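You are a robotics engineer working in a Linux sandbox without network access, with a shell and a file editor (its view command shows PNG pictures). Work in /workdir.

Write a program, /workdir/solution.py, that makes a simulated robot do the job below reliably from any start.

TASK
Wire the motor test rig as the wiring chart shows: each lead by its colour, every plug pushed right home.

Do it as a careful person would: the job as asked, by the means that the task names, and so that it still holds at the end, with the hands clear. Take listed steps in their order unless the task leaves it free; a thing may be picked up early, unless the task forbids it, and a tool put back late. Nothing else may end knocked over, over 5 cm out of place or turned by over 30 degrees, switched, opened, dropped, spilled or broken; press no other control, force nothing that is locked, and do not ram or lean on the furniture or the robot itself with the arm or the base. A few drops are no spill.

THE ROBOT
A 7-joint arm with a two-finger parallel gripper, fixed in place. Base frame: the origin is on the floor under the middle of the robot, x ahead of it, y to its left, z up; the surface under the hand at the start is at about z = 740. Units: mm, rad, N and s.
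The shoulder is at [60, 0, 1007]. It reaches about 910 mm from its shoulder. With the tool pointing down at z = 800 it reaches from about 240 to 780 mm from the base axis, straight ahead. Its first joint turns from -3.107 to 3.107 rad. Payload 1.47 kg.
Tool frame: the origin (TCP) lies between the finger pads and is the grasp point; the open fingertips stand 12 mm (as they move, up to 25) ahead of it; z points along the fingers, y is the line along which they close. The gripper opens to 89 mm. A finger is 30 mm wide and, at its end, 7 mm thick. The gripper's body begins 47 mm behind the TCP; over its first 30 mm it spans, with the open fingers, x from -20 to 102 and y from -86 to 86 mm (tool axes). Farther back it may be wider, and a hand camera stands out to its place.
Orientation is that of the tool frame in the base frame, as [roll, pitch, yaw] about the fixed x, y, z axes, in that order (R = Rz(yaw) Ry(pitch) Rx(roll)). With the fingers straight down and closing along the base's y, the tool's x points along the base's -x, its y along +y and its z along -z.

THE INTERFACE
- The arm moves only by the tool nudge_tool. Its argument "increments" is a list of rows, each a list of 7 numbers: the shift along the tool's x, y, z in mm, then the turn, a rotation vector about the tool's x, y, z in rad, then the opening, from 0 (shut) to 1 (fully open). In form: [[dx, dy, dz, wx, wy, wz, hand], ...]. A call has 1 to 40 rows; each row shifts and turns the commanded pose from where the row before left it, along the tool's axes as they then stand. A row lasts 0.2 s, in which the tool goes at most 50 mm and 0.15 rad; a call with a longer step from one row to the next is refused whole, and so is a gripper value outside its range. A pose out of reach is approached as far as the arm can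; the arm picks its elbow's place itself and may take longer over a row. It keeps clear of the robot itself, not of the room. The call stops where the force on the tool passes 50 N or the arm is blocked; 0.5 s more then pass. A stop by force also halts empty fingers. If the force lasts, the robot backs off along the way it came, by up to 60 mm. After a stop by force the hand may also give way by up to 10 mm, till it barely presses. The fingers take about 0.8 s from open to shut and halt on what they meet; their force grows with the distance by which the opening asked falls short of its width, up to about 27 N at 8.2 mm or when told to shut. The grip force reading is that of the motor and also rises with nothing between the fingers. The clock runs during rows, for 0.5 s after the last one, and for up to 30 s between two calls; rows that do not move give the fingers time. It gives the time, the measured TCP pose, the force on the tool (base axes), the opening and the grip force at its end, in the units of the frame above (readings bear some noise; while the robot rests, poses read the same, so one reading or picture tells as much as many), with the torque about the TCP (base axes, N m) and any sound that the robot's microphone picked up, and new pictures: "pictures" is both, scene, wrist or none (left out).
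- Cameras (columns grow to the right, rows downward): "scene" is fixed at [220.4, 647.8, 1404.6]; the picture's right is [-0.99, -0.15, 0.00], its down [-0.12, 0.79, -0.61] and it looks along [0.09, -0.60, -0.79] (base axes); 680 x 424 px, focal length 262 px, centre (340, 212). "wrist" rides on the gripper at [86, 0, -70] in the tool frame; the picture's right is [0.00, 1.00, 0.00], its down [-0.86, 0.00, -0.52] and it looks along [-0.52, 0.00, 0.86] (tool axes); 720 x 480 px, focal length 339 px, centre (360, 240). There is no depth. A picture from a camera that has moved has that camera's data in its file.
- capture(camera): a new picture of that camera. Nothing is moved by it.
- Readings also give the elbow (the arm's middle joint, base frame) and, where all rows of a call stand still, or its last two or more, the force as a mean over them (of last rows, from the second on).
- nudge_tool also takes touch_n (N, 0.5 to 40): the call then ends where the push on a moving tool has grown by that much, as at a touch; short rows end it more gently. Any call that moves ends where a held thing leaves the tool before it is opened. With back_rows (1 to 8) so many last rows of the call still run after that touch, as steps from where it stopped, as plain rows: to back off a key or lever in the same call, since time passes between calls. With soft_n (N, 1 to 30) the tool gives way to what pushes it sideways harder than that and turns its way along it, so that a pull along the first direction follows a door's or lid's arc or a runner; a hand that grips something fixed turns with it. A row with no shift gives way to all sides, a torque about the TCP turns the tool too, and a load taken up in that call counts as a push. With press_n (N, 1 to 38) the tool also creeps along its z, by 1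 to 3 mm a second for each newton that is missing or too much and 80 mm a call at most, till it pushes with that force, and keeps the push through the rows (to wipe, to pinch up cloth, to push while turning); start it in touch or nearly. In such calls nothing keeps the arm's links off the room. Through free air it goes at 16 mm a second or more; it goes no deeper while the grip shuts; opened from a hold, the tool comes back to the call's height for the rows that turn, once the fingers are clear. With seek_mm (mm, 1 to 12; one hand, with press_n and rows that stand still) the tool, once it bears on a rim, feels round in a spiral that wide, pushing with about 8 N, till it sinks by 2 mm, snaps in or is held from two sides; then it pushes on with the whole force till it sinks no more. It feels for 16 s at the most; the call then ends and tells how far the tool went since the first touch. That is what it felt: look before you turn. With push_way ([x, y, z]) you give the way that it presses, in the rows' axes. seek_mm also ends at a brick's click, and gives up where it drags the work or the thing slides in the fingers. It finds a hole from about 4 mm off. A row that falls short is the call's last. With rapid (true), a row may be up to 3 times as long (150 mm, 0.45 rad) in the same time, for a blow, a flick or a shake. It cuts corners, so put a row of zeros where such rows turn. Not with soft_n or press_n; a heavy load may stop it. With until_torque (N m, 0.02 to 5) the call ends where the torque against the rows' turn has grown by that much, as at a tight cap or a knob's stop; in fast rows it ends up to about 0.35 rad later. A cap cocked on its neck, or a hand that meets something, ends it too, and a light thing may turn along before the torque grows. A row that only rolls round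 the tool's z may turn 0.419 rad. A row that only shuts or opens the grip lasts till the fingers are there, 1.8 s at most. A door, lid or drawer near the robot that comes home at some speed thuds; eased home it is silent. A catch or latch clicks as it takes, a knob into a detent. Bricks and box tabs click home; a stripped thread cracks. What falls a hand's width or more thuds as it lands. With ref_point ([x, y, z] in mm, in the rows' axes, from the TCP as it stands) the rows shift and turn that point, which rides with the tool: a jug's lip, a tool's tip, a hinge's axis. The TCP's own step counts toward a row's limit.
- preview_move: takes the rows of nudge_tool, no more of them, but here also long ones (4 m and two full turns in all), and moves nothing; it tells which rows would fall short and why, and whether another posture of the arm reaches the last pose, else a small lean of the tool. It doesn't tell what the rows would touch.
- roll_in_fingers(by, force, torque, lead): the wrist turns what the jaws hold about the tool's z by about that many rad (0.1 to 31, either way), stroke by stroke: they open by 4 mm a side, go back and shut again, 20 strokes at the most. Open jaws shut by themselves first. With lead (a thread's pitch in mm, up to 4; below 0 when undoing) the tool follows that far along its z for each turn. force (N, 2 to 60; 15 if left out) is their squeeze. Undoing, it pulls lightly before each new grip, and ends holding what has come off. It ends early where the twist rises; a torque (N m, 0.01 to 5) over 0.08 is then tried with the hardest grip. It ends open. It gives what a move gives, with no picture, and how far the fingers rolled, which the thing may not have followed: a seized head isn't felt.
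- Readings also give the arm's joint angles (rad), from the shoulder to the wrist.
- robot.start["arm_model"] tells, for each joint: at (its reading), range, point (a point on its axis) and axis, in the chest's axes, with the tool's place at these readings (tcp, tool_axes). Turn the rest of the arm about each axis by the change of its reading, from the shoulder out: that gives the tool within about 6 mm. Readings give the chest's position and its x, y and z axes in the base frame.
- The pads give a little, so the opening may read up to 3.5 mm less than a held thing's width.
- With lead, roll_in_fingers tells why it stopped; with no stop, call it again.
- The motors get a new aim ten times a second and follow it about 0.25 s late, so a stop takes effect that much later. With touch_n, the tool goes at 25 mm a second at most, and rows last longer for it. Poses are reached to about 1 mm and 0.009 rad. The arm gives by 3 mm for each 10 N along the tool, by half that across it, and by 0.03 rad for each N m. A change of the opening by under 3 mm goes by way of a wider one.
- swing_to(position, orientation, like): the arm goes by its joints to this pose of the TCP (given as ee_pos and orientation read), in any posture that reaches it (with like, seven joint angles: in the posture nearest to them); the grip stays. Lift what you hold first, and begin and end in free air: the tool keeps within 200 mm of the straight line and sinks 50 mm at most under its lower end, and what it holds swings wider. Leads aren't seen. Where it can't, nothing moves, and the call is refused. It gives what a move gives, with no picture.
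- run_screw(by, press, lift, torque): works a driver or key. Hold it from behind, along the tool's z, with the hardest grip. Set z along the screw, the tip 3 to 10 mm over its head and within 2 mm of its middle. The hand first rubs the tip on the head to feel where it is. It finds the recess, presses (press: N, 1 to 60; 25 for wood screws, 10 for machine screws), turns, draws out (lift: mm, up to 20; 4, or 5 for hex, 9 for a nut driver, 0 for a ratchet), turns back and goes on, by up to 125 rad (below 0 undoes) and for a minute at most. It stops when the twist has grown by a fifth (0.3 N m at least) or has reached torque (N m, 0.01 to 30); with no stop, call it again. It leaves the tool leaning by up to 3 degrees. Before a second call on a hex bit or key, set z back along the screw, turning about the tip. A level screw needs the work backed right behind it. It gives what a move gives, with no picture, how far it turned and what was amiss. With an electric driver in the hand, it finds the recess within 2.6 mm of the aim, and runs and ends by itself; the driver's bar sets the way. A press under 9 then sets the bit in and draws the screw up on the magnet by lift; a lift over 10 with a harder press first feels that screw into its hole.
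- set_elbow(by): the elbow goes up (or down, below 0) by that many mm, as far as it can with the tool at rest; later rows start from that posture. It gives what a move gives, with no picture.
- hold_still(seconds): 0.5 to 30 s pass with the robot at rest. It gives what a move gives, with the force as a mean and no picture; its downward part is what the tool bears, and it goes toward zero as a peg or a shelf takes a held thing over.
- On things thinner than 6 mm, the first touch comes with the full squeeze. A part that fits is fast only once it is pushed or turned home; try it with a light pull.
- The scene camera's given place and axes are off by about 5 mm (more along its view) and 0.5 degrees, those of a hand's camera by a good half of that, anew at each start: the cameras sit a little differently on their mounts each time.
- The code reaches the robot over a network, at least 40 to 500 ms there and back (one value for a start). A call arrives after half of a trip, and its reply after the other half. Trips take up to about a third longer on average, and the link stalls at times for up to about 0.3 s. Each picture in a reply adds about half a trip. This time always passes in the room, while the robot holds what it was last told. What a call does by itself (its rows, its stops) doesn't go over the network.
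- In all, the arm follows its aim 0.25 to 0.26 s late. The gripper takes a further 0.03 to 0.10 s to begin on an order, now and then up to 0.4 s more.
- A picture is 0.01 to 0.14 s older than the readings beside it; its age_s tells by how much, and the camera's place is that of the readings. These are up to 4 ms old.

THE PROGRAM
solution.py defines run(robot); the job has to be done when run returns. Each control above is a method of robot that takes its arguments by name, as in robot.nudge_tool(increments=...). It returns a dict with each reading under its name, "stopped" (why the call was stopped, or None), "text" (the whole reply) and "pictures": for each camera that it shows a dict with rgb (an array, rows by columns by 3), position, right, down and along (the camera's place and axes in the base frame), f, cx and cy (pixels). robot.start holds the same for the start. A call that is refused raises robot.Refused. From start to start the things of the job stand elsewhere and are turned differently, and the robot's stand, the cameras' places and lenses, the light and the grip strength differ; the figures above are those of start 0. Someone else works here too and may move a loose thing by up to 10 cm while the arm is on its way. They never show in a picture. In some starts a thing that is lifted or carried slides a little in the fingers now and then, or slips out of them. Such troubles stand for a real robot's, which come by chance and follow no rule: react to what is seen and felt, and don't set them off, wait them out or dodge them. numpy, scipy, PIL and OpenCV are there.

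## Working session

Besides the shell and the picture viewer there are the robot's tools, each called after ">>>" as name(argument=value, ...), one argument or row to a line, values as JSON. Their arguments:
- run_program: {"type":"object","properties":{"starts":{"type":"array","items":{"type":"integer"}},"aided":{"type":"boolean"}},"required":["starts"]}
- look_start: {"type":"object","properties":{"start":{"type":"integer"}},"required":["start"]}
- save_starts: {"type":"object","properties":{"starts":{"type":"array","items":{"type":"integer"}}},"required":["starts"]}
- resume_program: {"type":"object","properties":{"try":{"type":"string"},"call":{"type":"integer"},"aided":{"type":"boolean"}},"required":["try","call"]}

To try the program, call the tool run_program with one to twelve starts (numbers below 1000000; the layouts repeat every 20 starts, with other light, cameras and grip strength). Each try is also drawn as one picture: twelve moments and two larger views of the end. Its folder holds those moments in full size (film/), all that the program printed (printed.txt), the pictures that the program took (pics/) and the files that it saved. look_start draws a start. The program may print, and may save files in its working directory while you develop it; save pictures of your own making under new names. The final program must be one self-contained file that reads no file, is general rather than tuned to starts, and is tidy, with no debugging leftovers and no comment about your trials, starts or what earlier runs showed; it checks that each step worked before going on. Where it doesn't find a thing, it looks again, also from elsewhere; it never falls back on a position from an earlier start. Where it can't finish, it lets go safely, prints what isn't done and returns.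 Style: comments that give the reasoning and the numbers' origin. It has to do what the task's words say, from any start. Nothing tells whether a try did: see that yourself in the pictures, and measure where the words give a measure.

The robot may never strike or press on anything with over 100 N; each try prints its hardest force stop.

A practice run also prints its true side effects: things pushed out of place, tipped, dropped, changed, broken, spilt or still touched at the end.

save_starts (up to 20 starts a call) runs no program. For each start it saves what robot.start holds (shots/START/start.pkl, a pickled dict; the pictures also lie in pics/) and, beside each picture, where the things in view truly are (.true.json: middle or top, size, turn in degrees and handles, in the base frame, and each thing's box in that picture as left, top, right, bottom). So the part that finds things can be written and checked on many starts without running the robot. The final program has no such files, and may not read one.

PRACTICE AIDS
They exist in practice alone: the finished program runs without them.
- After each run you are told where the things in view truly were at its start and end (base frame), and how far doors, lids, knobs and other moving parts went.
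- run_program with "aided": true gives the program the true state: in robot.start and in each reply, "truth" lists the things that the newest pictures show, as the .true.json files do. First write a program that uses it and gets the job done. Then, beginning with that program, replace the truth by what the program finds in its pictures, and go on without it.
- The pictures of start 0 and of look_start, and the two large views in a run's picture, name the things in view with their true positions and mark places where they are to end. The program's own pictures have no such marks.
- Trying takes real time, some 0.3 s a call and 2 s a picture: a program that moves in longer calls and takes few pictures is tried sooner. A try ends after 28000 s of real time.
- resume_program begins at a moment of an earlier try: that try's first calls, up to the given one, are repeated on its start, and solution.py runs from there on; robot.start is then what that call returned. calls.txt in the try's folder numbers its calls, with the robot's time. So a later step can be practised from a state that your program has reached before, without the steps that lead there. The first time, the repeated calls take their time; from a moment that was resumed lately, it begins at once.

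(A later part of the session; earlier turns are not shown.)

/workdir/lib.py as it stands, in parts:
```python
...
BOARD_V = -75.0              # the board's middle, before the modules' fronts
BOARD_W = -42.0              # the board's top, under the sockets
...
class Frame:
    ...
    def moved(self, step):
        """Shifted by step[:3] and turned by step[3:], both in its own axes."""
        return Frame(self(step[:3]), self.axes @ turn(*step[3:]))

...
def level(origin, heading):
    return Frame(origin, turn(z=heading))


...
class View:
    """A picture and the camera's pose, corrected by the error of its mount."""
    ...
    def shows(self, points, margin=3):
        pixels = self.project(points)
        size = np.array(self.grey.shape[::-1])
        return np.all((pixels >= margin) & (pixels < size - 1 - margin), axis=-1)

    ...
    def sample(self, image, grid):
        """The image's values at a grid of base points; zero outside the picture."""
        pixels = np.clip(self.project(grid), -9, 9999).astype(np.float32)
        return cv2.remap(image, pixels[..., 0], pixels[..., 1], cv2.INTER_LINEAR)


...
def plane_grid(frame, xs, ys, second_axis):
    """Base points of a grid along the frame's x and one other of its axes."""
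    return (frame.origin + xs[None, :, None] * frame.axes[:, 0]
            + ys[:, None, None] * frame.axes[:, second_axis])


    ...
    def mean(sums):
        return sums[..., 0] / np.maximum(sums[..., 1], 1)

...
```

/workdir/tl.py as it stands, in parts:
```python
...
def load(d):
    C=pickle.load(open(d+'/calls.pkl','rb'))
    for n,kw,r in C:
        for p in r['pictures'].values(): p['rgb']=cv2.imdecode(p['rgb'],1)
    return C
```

View /tmp/m.png

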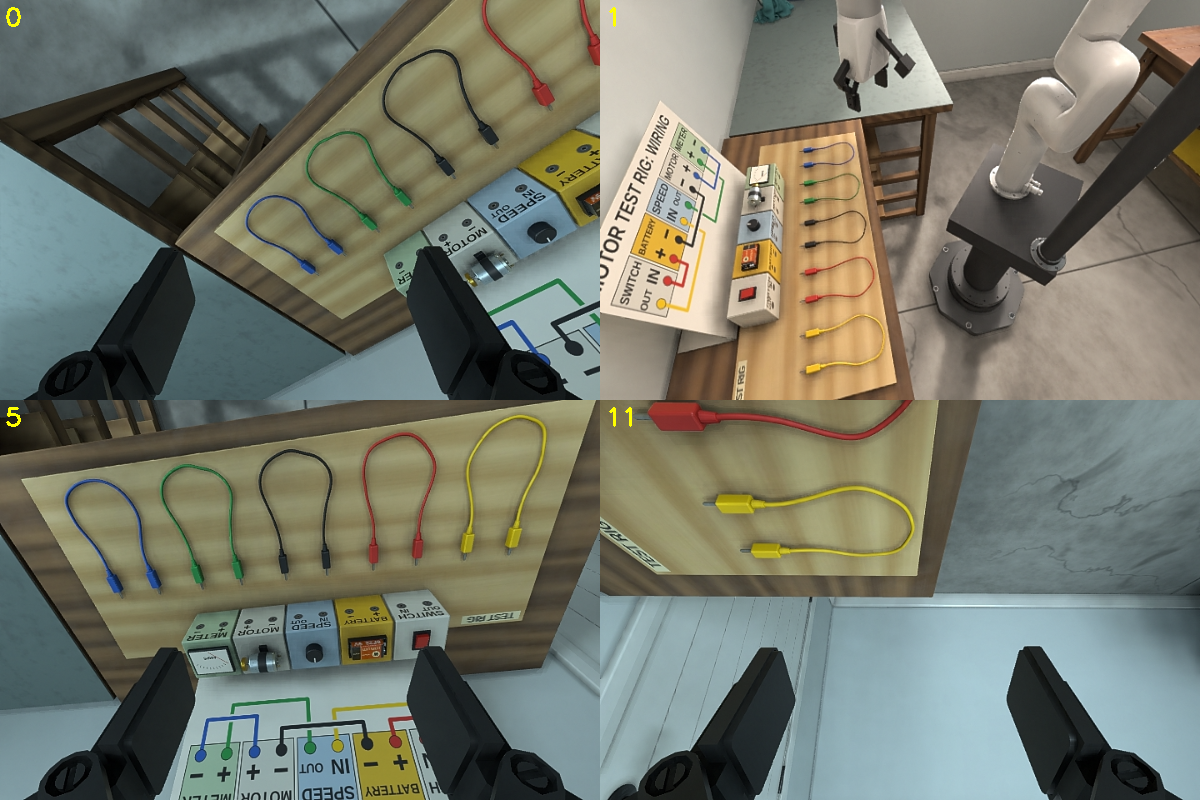

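>>> save_starts(
  starts=[60,61,62,63,64,65,66,67,68,69,70,71,72,73,74,75,76,77,78,79],
)

```text
shots/60: start.pkl, pics/000_scene.true.json, pics/000_wrist.true.json
shots/61: start.pkl, pics/000_scene.true.json, pics/000_wrist.true.json
shots/62: start.pkl, pics/000_scene.true.json, pics/000_wrist.true.json
shots/63: start.pkl, pics/000_scene.true.json, pics/000_wrist.true.json
shots/64: start.pkl, pics/000_scene.true.json, pics/000_wrist.true.json
shots/65: start.pkl, pics/000_scene.true.json, pics/000_wrist.true.json
shots/66: start.pkl, pics/000_scene.true.json, pics/000_wrist.true.json
shots/67: start.pkl, pics/000_scene.true.json, pics/000_wrist.true.json
shots/68: start.pkl, pics/000_scene.true.json, pics/000_wrist.true.json
shots/69: start.pkl, pics/000_scene.true.json, pics/000_wrist.true.json
shots/70: start.pkl, pics/000_scene.true.json, pics/000_wrist.true.json
shots/71: start.pkl, pics/000_scene.true.json, pics/000_wrist.true.json
shots/72: start.pkl, pics/000_scene.true.json, pics/000_wrist.true.json
shots/73: start.pkl, pics/000_scene.true.json, pics/000_wrist.true.json
shots/74: start.pkl, pics/000_scene.true.json, pics/000_wrist.true.json
shots/75: start.pkl, pics/000_scene.true.json, pics/000_wrist.true.json
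shots/76: start.pkl, pics/000_scene.true.json, pics/000_wrist.true.json
shots/77: start.pkl, pics/000_scene.true.json, pics/000_wrist.true.json
shots/78: start.pkl, pics/000_scene.true.json, pics/000_wrist.true.json
shots/79: start.pkl, pics/000_scene.true.json, pics/000_wrist.true.json
```

>>> save_starts(
  starts=[80,81,82,83,84,85,86,87,88,89,90,91,92,93,94,95,96,97,98,99],
)

```text
shots/80: start.pkl, pics/000_scene.true.json, pics/000_wrist.true.json
shots/81: start.pkl, pics/000_scene.true.json, pics/000_wrist.true.json
shots/82: start.pkl, pics/000_scene.true.json, pics/000_wrist.true.json
shots/83: start.pkl, pics/000_scene.true.json, pics/000_wrist.true.json
shots/84: start.pkl, pics/000_scene.true.json, pics/000_wrist.true.json
shots/85: start.pkl, pics/000_scene.true.json, pics/000_wrist.true.json
shots/86: start.pkl, pics/000_scene.true.json, pics/000_wrist.true.json
shots/87: start.pkl, pics/000_scene.true.json, pics/000_wrist.true.json
shots/88: start.pkl, pics/000_scene.true.json, pics/000_wrist.true.json
shots/89: start.pkl, pics/000_scene.true.json, pics/000_wrist.true.json
shots/90: start.pkl, pics/000_scene.true.json, pics/000_wrist.true.json
shots/91: start.pkl, pics/000_scene.true.json, pics/000_wrist.true.json
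shots/92: start.pkl, pics/000_scene.true.json, pics/000_wrist.true.json
shots/93: start.pkl, pics/000_scene.true.json, pics/000_wrist.true.json
shots/94: start.pkl, pics/000_scene.true.json, pics/000_wrist.true.json
shots/95: start.pkl, pics/000_scene.true.json, pics/000_wrist.true.json
shots/96: start.pkl, pics/000_scene.true.json, pics/000_wrist.true.json
shots/97: start.pkl, pics/000_scene.true.json, pics/000_wrist.true.json
shots/98: start.pkl, pics/000_scene.true.json, pics/000_wrist.true.json
shots/99: start.pkl, pics/000_scene.true.json, pics/000_wrist.true.json
```

```bash
cd /workdir && nproc && cat > sh.py <<'E'
from lib import *
import pickle,json,glob
np.set_printoptions(suppress=True,linewidth=200,precision=2)
RIG={}
def truths(s): return [t for c in ('scene','wrist') for t in json.load(open(f'shots/{s}/pics/000_{c}.true.json'))]
def rig_of(s):
    for k in range(s%20,100,20):
        for t in truths(k):
            if t['name']=='motor test rig':
                h=np.radians(t['yaw']);return level(level([*t['centre'][:2],794],h)([0,75,0]),h)
    P=[t for k in range(s%20,100,20) for t in truths(k) if t['name']=='black test plug']
    c=np.unique([p['centre'] for p in P],axis=0);h=np.radians(P[0]['yaw'])
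    return level(level([*c.mean(0)[:2],794],h)([0,72,0]),h)
def start(s): return pickle.load(open(f'shots/{s}/start.pkl','rb'))
def board_col(v,rig):
    b=rig.moved([0,BOARD_V,BOARD_W,0,0,0]);g=plane_grid(b,np.arange(-300.,300,6),np.arange(-120.,50,6),1)
    ok=v.shows(g)
    return np.median(v.sample(v.rgb,g)[ok],axis=0) if ok.mean()>.3 else None
if __name__=='__main__':
    for cam in ('scene','wrist'):
        A=[]
        for s in range(100):
            c=board_col(View(start(s)['pictures'][cam]),rig_of(s))
            if c is not None: A.append([s,*c,c[0]/c[1],c[1]/c[2],c[1]-c[2]])
        A=np.array(A);print(cam,len(A));print(np.percentile(A[:,1:],[0,3,10,50,90,97,100],axis=0))
        print('low r/g',A[np.argsort(A[:,4])[:5]][:,[0,4]].tolist(),'low g-b',A[np.argsort(A[:,6])[:5]][:,[0,6]].tolist())
E
python3 sh.py | cut -c1-250
```

```text
2Traceback (most recent call last):
  File "/workdir/sh.py", line 23, in <module>
    c=board_col(View(start(s)['pictures'][cam]),rig_of(s))
                                                ~~~~~~^^^
  File "/workdir/sh.py", line 9, in rig_of
    if t['name']=='motor test rig':
       ~^^^^^^^^
TypeError: string indices must be integers, not 'str'
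```

```bash
cd /workdir && python3 -c "
import json;print({k:type(v) for k,v in json.load(open('shots/4/pics/000_scene.true.json')).items()})"; sed -i "s/\.true\.json'))\]/.true.json'))['things']]/" sh.py; python3 sh.py | cut -c1-250
```

```text
{'time_s': <class 'float'>, 'things': <class 'list'>}
scene 100
[[115.56  87.27  54.16   1.19   1.41  33.12]
 [125.86  92.44  58.16   1.24   1.44  34.53]
 [140.47 105.88  67.83   1.26   1.49  36.9 ]
 [164.69 125.72  81.81   1.31   1.56  44.87]
 [189.27 143.78  94.8    1.36   1.62  52.57]
 [204.16 152.13 101.25   1.39   1.67  57.11]
 [233.91 178.76 118.35   1.52   1.71  60.41]]
low r/g [[69.0, 1.1949577331542969], [33.0, 1.2163398265838623], [63.0, 1.2365646362304688], [6.0, 1.2383832931518555], [4.0, 1.2397788763046265]] low g-b [[98.0, 33.1171875], [84.0, 33.1611328125], [41.0, 34.4013671875], [86.0, 34.53369140625], [62.
wrist 100
[[124.72  98.93  59.9    1.04   1.38  32.84]
 [140.46 109.41  67.79   1.22   1.46  38.96]
 [149.49 114.86  72.66   1.25   1.5   41.26]
 [170.65 131.54  84.49   1.3    1.57  47.68]
 [195.99 151.78  99.04   1.35   1.65  53.51]
 [222.86 163.34 102.69   1.39   1.67  61.49]
 [239.05 189.07 124.22   1.44   1.69  68.23]]
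low r/g [[22.0, 1.0385440587997437], [57.0, 1.1930077075958252], [69.0, 1.2068612575531006], [6.0, 1.2183802127838135], [23.0, 1.239306926727295]] low g-b [[22.0, 32.84375], [94.0, 36.203125], [69.0, 36.83203125], [90.0, 39.02587890625], [19.0, 39.58
```

```bash
cd /workdir && cat b.sh && wc -l src/*.py && cat src/a_base.py
```

```text
cat src/a_base.py src/b_plug.py src/c_main.py src/dev.py "$@" > solution.py
(cat src/a_base.py src/b_plug.py src/c_main.py; echo "def log(*a): pass") > lib.py
python3 -m pyflakes solution.py 2>/dev/null || python3 -c "import ast;ast.parse(open('solution.py').read())"
  427 src/a_base.py
  265 src/b_plug.py
  534 src/c_main.py
   41 src/dev.py
   15 src/t_drop.py
   30 src/t_hard.py
    9 src/t_off.py
   28 src/t_survey.py
 1349 total
"""Wire the motor test rig as its chart shows.

The board is found in the scene picture, the sockets and the chart with the hand
camera. Then each plug is looked for, picked up, checked in the fingers, pushed
home and checked again.

Rig frame: origin in the middle of the socket row, u to the right along the row,
v into the modules' fronts, w up. Plug frame: origin in the middle of the plug's
body, y along the pin, z up when it lies flat. Units: mm, rad, N.
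"""
from itertools import islice, product

import cv2
import numpy as np
from scipy.ndimage import gaussian_filter1d, map_coordinates
from scipy.optimize import least_squares
from scipy.spatial.transform import Rotation

# The robot, from its description.
SHOULDER = np.array([60.0, 0.0, 1007.0])
FULL_OPENING = 89.0
TABLE_Z = 740.0
FINGER_HALF_WIDTH = 15.0
FINGER_TIP = 25.3            # ahead of the TCP when nearly shut (25 by the description)

# The rig's make, measured in hand-camera pictures.
BOARD_SIZE = (720.0, 320.0)
BOARD_THICKNESS = 12.0
BOARD_V = -75.0              # the board's middle, before the modules' fronts
BOARD_W = -42.0              # the board's top, under the sockets
SOCKET_U = np.array([78.0 * m + s for m in range(-2, 3) for s in (-19.0, 19.0)])
MODULES_U, MODULES_TOP = 195.0, 68.0     # the row's half length; its height with the knobs
SOCKET_RADIUS = 7.0          # of the dark disc round each hole
LABEL_W = 22.0               # the middle of the lettering over each socket
LABEL_HALF_SIZE = (16.0, 14.0)
CHART_V, CHART_W = 148.0, 127.0   # about where the chart's row of dots stands
CHART_LEAN = 0.25
CHART_PITCH = 40.0           # from dot to dot

# A plug's make, measured likewise.
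BODY = np.array([6.0, 14.0, 6.0])   # half sizes
BODY_ROUNDING = 1.5
PIN_TIP = 28.0               # from the body's middle
PIN_LENGTH = PIN_TIP - BODY[1]
BOOT_LENGTH = 10.0
CABLE_WIDTH = 4.0
PLUG_SPACING = 64.0          # between the two ends of a lead as it is laid out

COLOURS = ('red', 'yellow', 'green', 'blue', 'black')
UP = np.array([0.0, 0.0, 1.0])


class Trouble(Exception):
    """A step did not work; the message says what was seen."""


class Caught(Exception):
    """The hand is held fast, so the job cannot go on."""


def turn(x=0.0, y=0.0, z=0.0):
    return Rotation.from_rotvec([x, y, z]).as_matrix()


def wrap(angle):
    return (angle + np.pi) % (2 * np.pi) - np.pi


class Frame:
    """A pose in the base frame. Calling it takes its own points to the base frame."""

    def __init__(self, origin, axes):
        self.origin = np.array(origin, float)
        self.axes = np.array(axes, float)

    def __call__(self, points):
        return self.origin + np.asarray(points, float) @ self.axes.T

    def __matmul__(self, inner):
        return Frame(self(inner.origin), self.axes @ inner.axes)

    def local(self, points):
        return (np.asarray(points, float) - self.origin) @ self.axes

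    def inverse(self):
        return Frame(-self.origin @ self.axes, self.axes.T)

    def moved(self, step):
        """Shifted by step[:3] and turned by step[3:], both in its own axes."""
        return Frame(self(step[:3]), self.axes @ turn(*step[3:]))

    def step_to(self, goal):
        """The step that moved() needs to get there."""
        spin = Rotation.from_matrix(self.axes.T @ goal.axes).as_rotvec()
        return np.concatenate([self.local(goal.origin), spin])

    def shifted(self, by):
        return Frame(self.origin + by, self.axes)

    @property
    def heading(self):
        """The turn about the vertical that takes the base's y to this frame's y."""
        return np.arctan2(-self.axes[0, 1], self.axes[1, 1])


def level(origin, heading):
    return Frame(origin, turn(z=heading))


def hand_pose(frame, point, tilt=0.0, yaw=0.0):
    """The tool at a point of the frame, fingers down and leaning by tilt toward the
    frame's y, the camera on the near side."""
    down = np.array([[0.0, -1.0, 0.0], [-1.0, 0.0, 0.0], [0.0, 0.0, -1.0]])
    return frame @ Frame(point, turn(z=yaw) @ turn(x=tilt) @ down)


def bearing(point):
    """The direction from the shoulder to the point, seen from above."""
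    return np.arctan2(point[1] - SHOULDER[1], point[0] - SHOULDER[0])


def outward_pose(point, tilt=0.0, yaw=0.0):
    """The tool at a base point, facing away from the shoulder but for yaw."""
    return hand_pose(level(point, bearing(point) - np.pi / 2), [0, 0, 0], tilt, yaw)


# ---------------------------------------------------------------- pictures

class View:
    """A picture and the camera's pose, corrected by the error of its mount."""

    def __init__(self, picture, mount=np.zeros(6)):
        self.rgb = picture['rgb'].astype(np.float32)
        self.grey = self.rgb.mean(axis=2)
        self.focal = picture['f']
        self.centre = np.array([picture['cx'], picture['cy']]) - 0.5
        self.given = Frame(picture['position'], np.column_stack(
            [picture['right'], picture['down'], picture['along']]))
        self.camera = self.given.moved(mount)

    def project(self, points, camera=None):
        local = (camera or self.camera).local(points)
        return local[..., :2] / np.maximum(local[..., 2:], 1e-3) * self.focal + self.centre

    def scale(self, point):
        """Pixels per mm at that point."""
        return self.focal / self.camera.local(point)[..., 2]

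    def shows(self, points, margin=3):
        pixels = self.project(points)
        size = np.array(self.grey.shape[::-1])
        return np.all((pixels >= margin) & (pixels < size - 1 - margin), axis=-1)

    def covered(self, points):
        """The pixels behind the convex body with these corners."""
        mask = np.zeros(self.grey.shape, np.uint8)
        pixels = np.clip(np.round(self.project(points)), -9999, 9999).astype(np.int32)
        return cv2.fillConvexPoly(mask, cv2.convexHull(pixels), 1) > 0

    def sample(self, image, grid):
        """The image's values at a grid of base points; zero outside the picture."""
        pixels = np.clip(self.project(grid), -9, 9999).astype(np.float32)
        return cv2.remap(image, pixels[..., 0], pixels[..., 1], cv2.INTER_LINEAR)


def lattice(xs, ys, zs):
    return np.array(list(product(xs, ys, zs)), float)


def plane_grid(frame, xs, ys, second_axis):
    """Base points of a grid along the frame's x and one other of its axes."""
    return (frame.origin + xs[None, :, None] * frame.axes[:, 0]
            + ys[:, None, None] * frame.axes[:, second_axis])


def pick(image, pixels):
    return map_coordinates(image, [pixels[..., 1], pixels[..., 0]], order=1, mode='nearest')


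def find_board(view):
    """Rough rig frame from the pale board on the darker table, or None."""
    red, green, blue = np.moveaxis(view.rgb, 2, 0)
    # The board has about twice the green-minus-blue of the table; the cap keeps
    # yellow things from counting for more than the board does.
    wood = np.clip(green - blue, 0, 70) * (red > green)
    layers = np.dstack([wood, np.ones_like(wood)])
    cell = 8.0
    across, ahead = np.arange(-1100, 1100, cell), np.arange(-50, 1150, cell)

    def box(image, grow):
        size = tuple(int((s + 2 * grow) / cell) | 1 for s in BOARD_SIZE)
        return cv2.boxFilter(image, -1, size, normalize=False, borderType=cv2.BORDER_CONSTANT)

    def mean(sums):
        return sums[..., 0] / np.maximum(sums[..., 1], 1)

    best, found = 6.0, None      # a board in plain view scores over 11
    for heading in np.radians(np.arange(-180, 180, 2.0)):
        frame = level([0, 0, TABLE_Z + BOARD_THICKNESS], heading)
        grid = plane_grid(frame, across, ahead, 1)
        top = view.sample(layers, grid)
        whole = box(top, 0)
        rim, round_it = whole - box(top, -32), box(top, 32) - whole
        seen = np.maximum(whole[..., 1], 0) * cell ** 2 / np.prod(BOARD_SIZE)
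        score = (np.minimum(mean(whole), mean(rim)) - mean(round_it)) * np.sqrt(seen)
        # The rig stands within reach and faces the robot.
        score[(np.hypot(grid[..., 0], grid[..., 1]) > 950) | (ahead[:, None] < 200)] = 0
        at = np.unravel_index(score.argmax(), score.shape)
        if score[at] > best:
            best, found = score[at], level(level(grid[at], heading)([0, -BOARD_V, -BOARD_W]), heading)
    return found


def socket_template(step):
    """A socket: black hole, bright rim, dark disc, on a pale front."""
    span = np.arange(-9.5, 9.5 + step / 2, step)
    radius = np.hypot(*np.meshgrid(span, span))
    look = np.select([radius < 2.2, radius < 3.0, radius < SOCKET_RADIUS], [-0.3, 0.4, 0.0], 1.0)
    return cv2.GaussianBlur(look.astype(np.float32), (0, 0), 0.6 / step)


def align_front(view, rig, marks):
    """Search round a rough rig frame for the one at which the marks match best.

    A mark is (template at 1 mm a pixel, u, w). Returns the frame and the mean match.
    """
    us, ws = np.arange(-260.0, 261.0), np.arange(-45.0, 61.0)
    shifts = np.arange(-45.0, 46.0)
    best = (-1.0, rig)
    for dv in np.arange(-42.0, 43.0, 3.0):
        for dyaw in np.radians(np.arange(-8.0, 8.1, 1.0)):
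            frame = rig.moved([0, dv, 0, 0, 0, dyaw])
            front = view.sample(view.grey, plane_grid(frame, us, ws, 2))
            total = np.zeros((7, len(shifts)))
            for template, u, w in marks:
                rows, cols = template.shape
                top = int(round(w - ws[0])) - rows // 2 - 3
                left = int(round(u - us[0] + shifts[0])) - cols // 2
                total += cv2.matchTemplate(front[top:top + rows + 6, left:left + cols + len(shifts) - 1],
                                           template, cv2.TM_CCOEFF_NORMED)
            row, col = np.unravel_index(total.argmax(), total.shape)
            score = total[row, col] / len(marks) - 0.005 * abs(row - 3)
            if score > best[0]:
                best = (score, frame.moved([shifts[col], 0, 0, 0, 0, 0]))
    return best[1], best[0]


def see_socket(view, rig, index):
    """(view, place on the rig, pixel) of an empty socket's disc, or None if it isn't in plain view."""
    step = 0.25
    frame = rig.moved([SOCKET_U[index], 0, 0, 0, 0, 0])
    span = np.arange(-15.5, 15.6, step)      # the template's 9.5 and 6 to search in
    if not view.shows(frame([[-9, 0, -9], [9, 0, -9], [-9, 0, 9], [9, 0, 9]])).all():
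        return None
    front = view.sample(view.grey, plane_grid(frame, span, span, 2))
    match = cv2.matchTemplate(front, socket_template(step), cv2.TM_CCOEFF_NORMED)
    if match.max() < 0.75:
        return None
    centre = np.array(np.unravel_index(match.argmax(), match.shape)[::-1]) + 9.5 / step
    # Fit a circle to the disc's edge, found along 32 spokes.
    angles = np.arange(32) * np.pi / 16
    spokes = np.column_stack([np.cos(angles), np.sin(angles)])
    radii = np.arange(SOCKET_RADIUS - 2.2, SOCKET_RADIUS + 2.2, step / 2) / step
    for _ in range(2):
        rise = np.diff(pick(front, centre + spokes[:, None] * radii[:, None]), axis=1)
        weight = np.maximum(rise, 1e-3) ** 2
        edge = weight @ (radii[1:] - 0.25) / weight.sum(axis=1)
        terms = np.column_stack([spokes, np.ones(32)])
        circle = np.linalg.lstsq(terms, edge, rcond=None)[0]
        centre = centre + circle[:2]
    if np.std(edge - terms @ circle) * step > 0.3 or abs(circle[2] * step - SOCKET_RADIUS) > 0.6:
        return None
    u, w = span[0] + centre * step
    return view, [SOCKET_U[index], 0, 0], view.project(frame([u, 0, w]))


def label_picture(view, rig, index, step, margin=0.0):
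    """The lettering over a socket, seen squarely."""
    frame = rig.moved([SOCKET_U[index], 0, LABEL_W, 0, 0, 0])
    us, ws = (np.arange(-half - margin, half + margin + step / 2, step) for half in LABEL_HALF_SIZE)
    return view.sample(view.grey, plane_grid(frame, us, ws, 2))


def see_label(view, rig, index, template):
    """Like see_socket, for the lettering, which no plug hides. The template has 4 pixels a mm."""
    step, search = 0.25, 5.0
    match = cv2.matchTemplate(label_picture(view, rig, index, step, search), template, cv2.TM_CCOEFF_NORMED)
    w, u = np.array(np.unravel_index(match.argmax(), match.shape)) * step - search
    if match.max() < 0.8 or max(abs(u), abs(w)) >= search:
        return None
    place = np.array([SOCKET_U[index], 0, LABEL_W])
    return view, place, view.project(rig(place + [u, 0, w]))


def adjust(sightings, rig, freedom):
    """The rig frame and the camera mount's error that explain the sightings, and the misfit in pixels.

    freedom says how far these may be off: the rig's u, v, w and heading, and the mount's six numbers.
    """
    def frame_of(x):
        return rig.moved([x[0], x[1], x[2], 0, 0, x[3]])

    def misfit(scaled):
        x = scaled * freedom
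        frame = frame_of(x)
        errors = [view.project(frame(place), view.camera.moved(x[4:])) - pixel
                  for view, place, pixel in sightings]
        return np.concatenate(errors + [0.2 * scaled])       # a sighting is good to 0.2 px

    fit = least_squares(misfit, np.zeros(10), loss='soft_l1', f_scale=0.3, x_scale='jac')
    x = fit.x * freedom
    return frame_of(x), x[4:], np.sqrt(np.mean(fit.fun[:-10] ** 2))


# ---------------------------------------------------------------- the arm

class Arm:
    """Moves given as poses in the base frame. tool is the measured pose, aim the commanded one."""

    def __init__(self, robot):
        self.robot = robot
        self.opening = FULL_OPENING
        self.heard = ''
        self.note(robot.start)
        self.aim = self.tool

    def note(self, reply):
        self.reply = reply
        self.tool = Frame(reply['ee_pos'], Rotation.from_euler('xyz', reply['orientation']).as_matrix())
        self.width = reply['gripper_width']
        self.force = np.array(reply.get('mean force', reply['contact_force']), float)
        self.heard += str(reply.get('heard', ''))

    @property
    def side(self):
        return 1 if self.reply['joint angles'][6] < 0 else -1

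    def rows(self, goals, step, turn_step=0.12):
        """Rows of at most step mm that lead from the aim straight through the poses."""
        rows = []
        for start, goal in zip([self.aim, *goals], goals):
            way, spin = np.split(start.step_to(goal), 2)
            count = int(max(1, np.ceil(np.linalg.norm(way) / step), np.ceil(np.linalg.norm(spin) / turn_step)))
            rows += [[*(way / count @ turn(*(spin * i / count))), *(spin / count)] for i in range(count)]
        return rows

    def increments(self, rows):
        return [[*map(float, row), self.opening / FULL_OPENING] for row in rows]

    def send(self, rows, picture=False, **options):
        """Run the rows and two of rest, 40 to a call. Returns why they ended early, or None."""
        rows = rows + [np.zeros(6)] * 2
        for first in range(0, len(rows), 40):
            batch = rows[first:first + 40]
            if picture and first + 40 >= len(rows):
                options['pictures'] = 'wrist'
            self.note(self.robot.nudge_tool(increments=self.increments(batch), **options))
            if self.reply['stopped'] or 'out of reach' in self.reply['text']:
                self.aim = self.tool
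                return self.reply['stopped'] or 'a pose was out of reach'
            for row in batch:
                self.aim = self.aim.moved(row)
        return None

    def feel(self, *goals, step=10.0, force=6.0, picture=False):
        """Pass through the poses, unless something resists by that force. Returns why not, or None.

        The arm could drag or lift the whole rig by a cable without reaching its own
        force limit, so every move is made this way.
        """
        return self.send(self.rows(goals, step), picture, touch_n=force)

    def go(self, *goals, **options):
        """Like feel, where nothing should be in the way."""
        ended = self.feel(*goals, **options)
        if ended:
            raise Trouble(ended)
        # In free air a gap between aim and tool is half chance (about 0.5 mm) and half an
        # error in the aim's book-keeping since the last stop. A wide gap is all error.
        gap = self.aim.step_to(self.tool)
        self.aim = self.aim.moved(gap * (1.0 if np.linalg.norm(gap[:3]) > 2 else 0.4))
        if np.linalg.norm(gap[:3]) > 10 or np.linalg.norm(gap[3:]) > 0.06:
            raise Trouble('the arm fell short of a pose')

    def grip(self, opening, picture=False):
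        self.opening = opening
        return self.send([np.zeros(6)], picture)

    def reaches(self, *goals):
        """Whether the arm can pass through the poses as it stands, with 0.1 rad of roll to spare."""
        goals = [goal.moved([0, 0, 0, 0, 0, -0.1 * self.side]) for goal in goals]
        reply = self.robot.preview_move(increments=self.increments(self.rows(goals, 150.0, 0.5)[:40]))
        return 'fall short' not in reply['text']

    def swing(self, goal, side):
        """Go to the pose with the elbow out to one side (+1 right, -1 left, 0 up).

        With the camera toward the robot, joint 7 stands near its end at +-pi. An elbow
        to the right gives it room at -pi, one to the left at +pi.
        """
        for out in (side, 0.6 * side, 0.2 * side):
            like = [bearing(goal.origin) - 0.9 * out, 0.55, 1.1 * out, 1.6, -0.5 * out, 1.4, -2.7 * side]
            try:
                self.note(self.robot.swing_to(
                    position=goal.origin.tolist(),
                    orientation=Rotation.from_matrix(goal.axes).as_euler('xyz').tolist(),
                    like=[float(angle) for angle in like]))
                break
            except self.robot.Refused:
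                continue
        else:
            raise Trouble('the arm found no way to another posture')
        if self.reply['stopped']:
            self.aim = self.tool
            raise Trouble(self.reply['stopped'])
        self.aim = goal
        # An upper arm (297 mm) that stands nearly upright would tip over backward as the
        # hand comes nearer, so it is leant out to 0.55 rad.
        lean = self.reply['joint angles'][1]
        if side and lean < 0.45:
            self.note(self.robot.set_elbow(by=float(297 * (np.cos(0.55) - np.cos(lean)))))

    def change_side(self, point):
        """Swing by way of the upright elbow, which keeps the tool near the point all along."""
        other = -self.side
        self.swing(outward_pose(point, yaw=np.pi), 0)
        self.swing(outward_pose(point, yaw=-0.3 * other), other)
```

```bash
cd /workdir && cat src/b_plug.py
```

```text
def share_of(part):
    """The kernel that takes the mean over a part."""
    return (part / part.sum()).astype(np.float32)


def balance_of(view, rig):
    """Factors per channel that give the board one standard colour, whatever the light."""
    board = rig.moved([0, BOARD_V, BOARD_W, 0, 0, 0])
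    grid = plane_grid(board, np.arange(-300.0, 300, 6), np.arange(-120.0, 50, 6), 1)
    colours = view.sample(view.rgb, grid)[view.shows(grid)]
    return (np.array([170.0, 130.0, 82.0]) / np.median(colours, axis=0)).astype(np.float32)


def has_colour(rgb, colour):
    """Which of these balanced pixels have a lead's colour.

    Log ratios don't change with shade. As (red/green, green/blue) they are about:
    board (0.3, 0.4), red (1.1, 0.2), yellow (0.3, 1.5), green (-0.7, 0.7),
    blue (-0.4, -0.5), black (0.15, 0.2). The limits lie half way between.
    """
    logs = np.log(rgb + 8)
    warm, sunny = logs[..., 0] - logs[..., 1], logs[..., 1] - logs[..., 2]
    if colour == 'red':
        return warm > 0.7
    if colour == 'yellow':
        return (sunny > 0.95) & (warm > -0.1) & (warm < 0.6)
    if colour == 'green':
        return (warm < -0.25) & (sunny > 0.3)
    if colour == 'blue':
        return (warm < 0.0) & (sunny < -0.22)
    return ((rgb.max(axis=-1) < 90) & (rgb[..., 0] - rgb[..., 2] < 26)
            & (warm > -0.2) & (warm < 0.4) & (sunny > -0.2))


def read_chart(view, rig, balance):
    """{socket: colour} from the chart's row of ten dots, or None.

    The chart draws the modules and their sockets in the rig's own order, and each
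    dot has the colour of the lead that goes there.
    """
    sheet = rig.moved([0, CHART_V, CHART_W, -CHART_LEAN, 0, 0])
    us, ws = np.arange(-340.0, 341.0), np.arange(-90.0, 91.0)
    flat = view.sample(view.rgb * balance, plane_grid(sheet, us, ws, 2))
    radius = np.hypot(*np.mgrid[-13:14, -13:14])

    def mean_over(image, where):
        return cv2.filter2D(image, -1, share_of(where))

    # A dot (radius 8) is of one colour inside and unlike the paper round it.
    inside = mean_over(flat, radius < 5)
    spread = np.sqrt(np.maximum(mean_over(flat ** 2, radius < 5) - inside ** 2, 0).sum(axis=2))
    contrast = np.linalg.norm(inside - mean_over(flat, (radius > 10.5) & (radius < 13)), axis=2)
    dot = np.clip(contrast - 2.5 * spread, 0, 70)
    places = np.arange(10) - 4.5
    rows, cols = np.mgrid[20:len(ws) - 20, 215:len(us) - 215]
    best, dots = 0.0, None
    for pitch in CHART_PITCH * np.arange(0.86, 1.14, 0.01):
        for slope in np.arange(-0.08, 0.081, 0.02):
            across = np.round(places * pitch).astype(int)
            rise = np.round(places * pitch * slope).astype(int)
            total = sum(dot[rows + r, cols + c] for r, c in zip(rise, across))
            at = np.unravel_index(total.argmax(), total.shape)
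            if total[at] > best:
                best, dots = total[at], (rows[at] + rise, cols[at] + across)
    if dots is None or dot[dots].min() < 10:
        return None
    marks = np.array([has_colour(inside[dots], colour) for colour in COLOURS])
    if np.any(marks.sum(axis=1) != 2) or np.any(marks.sum(axis=0) != 1):
        return None
    return {socket: COLOURS[index] for socket, index in enumerate(marks.argmax(axis=0))}


def hand_mask(view, tool, opening):
    """Pixels that the fingers and their links may cover, with 2 mm to spare."""
    gap = opening / 2
    finger = [(gap - 2, FINGER_TIP + 2), (gap + 11, FINGER_TIP + 2), (gap + 18, -20), (gap - 2, -20)]
    link = [(gap - 2, -8), (gap + 22, -8), (gap + 45, -47), (gap - 2, -47)]
    return np.any([view.covered(tool([(x, side * y, z) for x in (-20, 19) for y, z in part]))
                   for side in (-1, 1) for part in (finger, link)], axis=0)


def lead_masks(view, balance, hidden):
    """{colour: 1 where a pixel that isn't hidden has that lead's colour, else 0}"""
    def grown(mask, by):
        return cv2.dilate(mask.astype(np.uint8), np.ones((2 * by + 1, 2 * by + 1))) > 0

    rgb = view.rgb * balance
    masks = {colour: has_colour(rgb, colour) for colour in COLOURS}
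    # Green or blue that blurs into the board looks black. Black that blurs into
    # the board looks like board in shade, so that counts only next to full black.
    black = masks['black'] & ~grown(masks['green'] | masks['blue'], 2)
    masks['black'] = grown(black, 1) & (rgb.max(axis=-1) < 110)
    return {colour: (mask & ~hidden).astype(np.float32) for colour, mask in masks.items()}


def body_outline(view, plug):
    """Points (plug frame) along the body's outline in the picture, with outward normals.

    A rounded box is a smaller box grown by the rounding, so the points lie on that
    smaller box. Those behind the boot and cable are left out.
    """
    corners = lattice((-1, 1), (-1, 1), (-1, 1)) * (BODY - BODY_ROUNDING)
    pixels = view.project(plug(corners))
    hull = cv2.convexHull(pixels.astype(np.float32), returnPoints=False).ravel()
    points, normals = [], []
    for a, b in zip(hull, np.roll(hull, -1)):
        along = pixels[b] - pixels[a]
        normal = np.array([along[1], -along[0]]) / max(np.linalg.norm(along), 1e-6)
        normal *= np.sign(normal @ (pixels[a] - pixels.mean(axis=0)))
        count = int(np.linalg.norm(along) / view.scale(plug.origin) / 1.2)
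        for share in (np.arange(count) + 0.5) / max(count, 1):
            points.append(corners[a] + share * (corners[b] - corners[a]))
            normals.append(normal)
    points, normals = np.array(points), np.array(normals)
    tail = view.project(plug([[0, y, 0] for y in np.arange(-BODY[1], -40, -1.0)]))
    edge = view.project(plug(points)) + normals * BODY_ROUNDING * view.scale(plug.origin)
    clear = np.linalg.norm(edge[:, None] - tail, axis=2).min(axis=1) > 4.5 * view.scale(plug.origin)
    return points[clear], normals[clear]


def body_edges(view, mask, plug, reach):
    """Where the outline truly runs: the sharpest step out of the plug's colour near each point."""
    points, normals = body_outline(view, plug)
    scale = view.scale(plug.origin)
    offsets = np.arange(-reach * scale - 2, reach * scale + 2.1, 0.5)
    lines = ((view.project(plug(points)) + normals * BODY_ROUNDING * scale)[:, None]
             + normals[:, None] * offsets[:, None])
    colours = np.stack([pick(view.rgb[..., channel], lines) for channel in range(3)], axis=-1)
    step = np.linalg.norm(gaussian_filter1d(colours, 1.5, axis=1, order=1), axis=2)
    within = pick(mask, lines)
    strength = step[:, 4:-4] * np.maximum(within[:, :-8] - within[:, 8:], 0)
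    at = strength.argmax(axis=1) + 4
    near = np.abs(np.arange(len(offsets)) - at[:, None]) <= 3
    weight = near * step ** 2 + 1e-9
    pixels = (weight[..., None] * lines).sum(axis=1) / weight.sum(axis=1, keepdims=True)
    found = (strength.max(axis=1) > 1.0) & view.shows(plug(points), 8)
    return points[found], normals[found], pixels[found], len(points)


def fit_plug(view, mask, plug, freedom):
    """Fit a plug's pose to its outline in the picture.

    freedom says how far each of the pose's six numbers may be off (0 holds it).
    Returns the pose and the share of the outline that lies on a real edge.
    """
    freedom = np.array(freedom, float)
    start, x = plug, np.zeros(6)
    for reach in (4.0, 2.5, 1.5):
        points, normals, pixels, count = body_edges(view, mask, plug, reach)
        if len(points) < 12:
            return plug, 0.0

        def misfit(x):
            pose = start.moved(x * freedom)
            gaps = ((view.project(pose(points)) - pixels) * normals).sum(axis=1) / view.scale(pose.origin)
            return np.concatenate([gaps + BODY_ROUNDING, 0.3 * x])

        fit = least_squares(misfit, x, loss='cauchy', f_scale=0.4, max_nfev=30)
        x = fit.x
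        plug = start.moved(x * freedom)
    return plug, np.sum(np.abs(fit.fun[:-6]) < 0.7) / count


def tail_evidence(view, mask, plug):
    """Near 1 where the lead's colour goes on behind the body and not before it."""
    axis = np.array([[0, y, 0] for y in np.arange(22.0, 32.0)])
    return (pick(mask, view.project(plug(-axis))).mean()
            - pick(mask, view.project(plug(axis))).mean())


def lying_matches(view, mask, rig, pattern, least):
    """Plug frames on the board, or on the table round it, at which the mask matches
    pattern(x, y) by that much, the best first."""
    cell = 1.5
    floor = rig.moved([0, 0, BOARD_W + BODY[2], 0, 0, 0])
    us, vs = np.arange(-460, 460, cell), np.arange(-330, 20, cell)
    top = view.sample(mask, plane_grid(floor, us, vs, 1))
    top[np.ix_(vs > -2, np.abs(us) < MODULES_U + 40)] = 0      # the modules and what they hide
    across, ahead = np.meshgrid(*[np.arange(-22, 23) * cell] * 2)
    headings = np.radians(np.arange(0, 360, 15))
    scores = [cv2.filter2D(top, -1, pattern(across * cos + ahead * sin, ahead * cos - across * sin))
              for cos, sin in zip(np.cos(headings), np.sin(headings))]
    score, best_heading = np.max(scores, axis=0), np.argmax(scores, axis=0)
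    while score.max() >= least:
        row, col = np.unravel_index(score.argmax(), score.shape)
        cv2.circle(score, (int(col), int(row)), int(11 / cell), 0, -1)
        match = floor.moved([us[col], vs[row], 0, 0, 0, headings[best_heading[row, col]]])
        if abs(us[col]) > BOARD_SIZE[0] / 2 or abs(vs[row] - BOARD_V) > BOARD_SIZE[1] / 2:
            sight = match.origin - view.camera.origin
            match = match.shifted(sight * BOARD_THICKNESS / abs(sight[2]))
        yield match


def plug_pattern(x, y):
    body = (np.abs(x) < 5.5) & (np.abs(y) < 14)
    tail = (np.abs(x) < 2) & (y < -15) & (y > -31)
    beside = (np.abs(x) < 15) & (np.abs(y) < 27) & ((np.abs(x) > 9.5) | (y > 20))
    return 0.8 * share_of(body) + 0.2 * share_of(tail) - share_of(beside)


def cable_pattern(x, y):
    along = np.abs(y) < FINGER_HALF_WIDTH + 3
    return share_of(along & (np.abs(x) < 1.6)) - 2 * share_of(along & (np.abs(x) > 4) & (np.abs(x) < 8))


def lying_plugs(view, mask, rig):
    """Poses of the loose plugs of the mask's colour, the clearest first."""
    plugs = []
    for guess in islice(lying_matches(view, mask, rig, plug_pattern, 0.55), 6):    # a bare cable scores 0.5
        plug, quality = fit_plug(view, mask, guess, [4, 4, 0, 0, 0, 0.3])
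        evidence = tail_evidence(view, mask, plug)
        if evidence < 0:
            plug = plug.moved([0, 0, 0, 0, 0, np.pi])
        if quality > 0.45:
            plugs.append((quality + 0.3 * abs(evidence), plug))
    distinct = []
    for _, plug in sorted(plugs, key=lambda entry: -entry[0]):
        if not any(np.all(np.abs(other.local(plug.origin))[:2] < [9, 27]) for other in distinct):
            distinct.append(plug)
    return distinct


def cable_spots(view, mask, rig):
    """Frames in which to pinch the cable as if it were a plug, with the fingers 1.3 mm lower."""
    return [spot.moved([0, 0, 0, 0, 0, np.pi * (spot.axes[:, 1] @ rig.axes[:, 1] < 0)]).moved([0, 5, -1.3, 0, 0, 0])
            for spot in islice(lying_matches(view, mask, rig, cable_pattern, 0.45), 40)]


def lies_clear(view, masks, colour, plug, rig):
    """Whether nothing else of any lead is seen where the open fingers go down to the plug.

    A cable that got between them too would catch on their pads.
    """
    room = view.covered(plug(lattice((-23, 23), (-23, 12), (-BODY[2], -BOARD_W))))
    room &= ~view.covered(rig(lattice((-MODULES_U - 3, MODULES_U + 3), (-3, 70), (BOARD_W, MODULES_TOP))))
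    own = view.covered(plug(lattice((-9, 9), (-40, 50), (-BODY[2], BODY[2]))))
    pin = view.covered(plug(lattice((-5, 5), (BODY[1] - 2, PIN_TIP + 4), (-BODY[2], BODY[2]))))
    pixels = sum(mask[room & ~(own if name == colour else pin)].sum() for name, mask in masks.items())
    log('    clutter', pixels / view.scale(plug.origin) ** 2)
    return pixels / view.scale(plug.origin) ** 2 < 8 * CABLE_WIDTH      # 8 mm of cable


def in_socket(rig, socket, depth):
    """The pose of a plug in line with a socket, its pin's tip that deep in."""
    return rig.moved([SOCKET_U[socket], depth - PIN_TIP, 0, 0, 0, 0])


def seen_depth(view, mask, rig, socket):
    """How deep a plug of the mask's colour is in the socket, or None if none is seen there.

    It is told by the shoulder where the body (12 mm wide) ends and the boot (7.5) begins.
    """
    step = 0.25
    us, vs = np.arange(-7.5, 7.6, step), np.arange(-18.0, -48.0, -step)
    underside = rig.moved([SOCKET_U[socket], 0, 1 - BODY[2], 0, 0, 0])
    width = view.sample(mask, plane_grid(underside, us, vs, 1)).sum(axis=1) * step
    span = int(4 / step)
    means = np.convolve(width, np.ones(span) / span, 'valid')
    at = np.argmax(means[:-span] - means[span:])
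    log('    seen', socket, vs[at + span] + PIN_TIP + BODY[1] - 1, means[at], means[at + span])
    if not (9.5 < means[at] < 14 and 4 < means[at + span] < means[at] - 2.5):
        return None
    return vs[at + span] + PIN_TIP + BODY[1] - 1      # its rounding puts the shoulder 1 mm ahead
```

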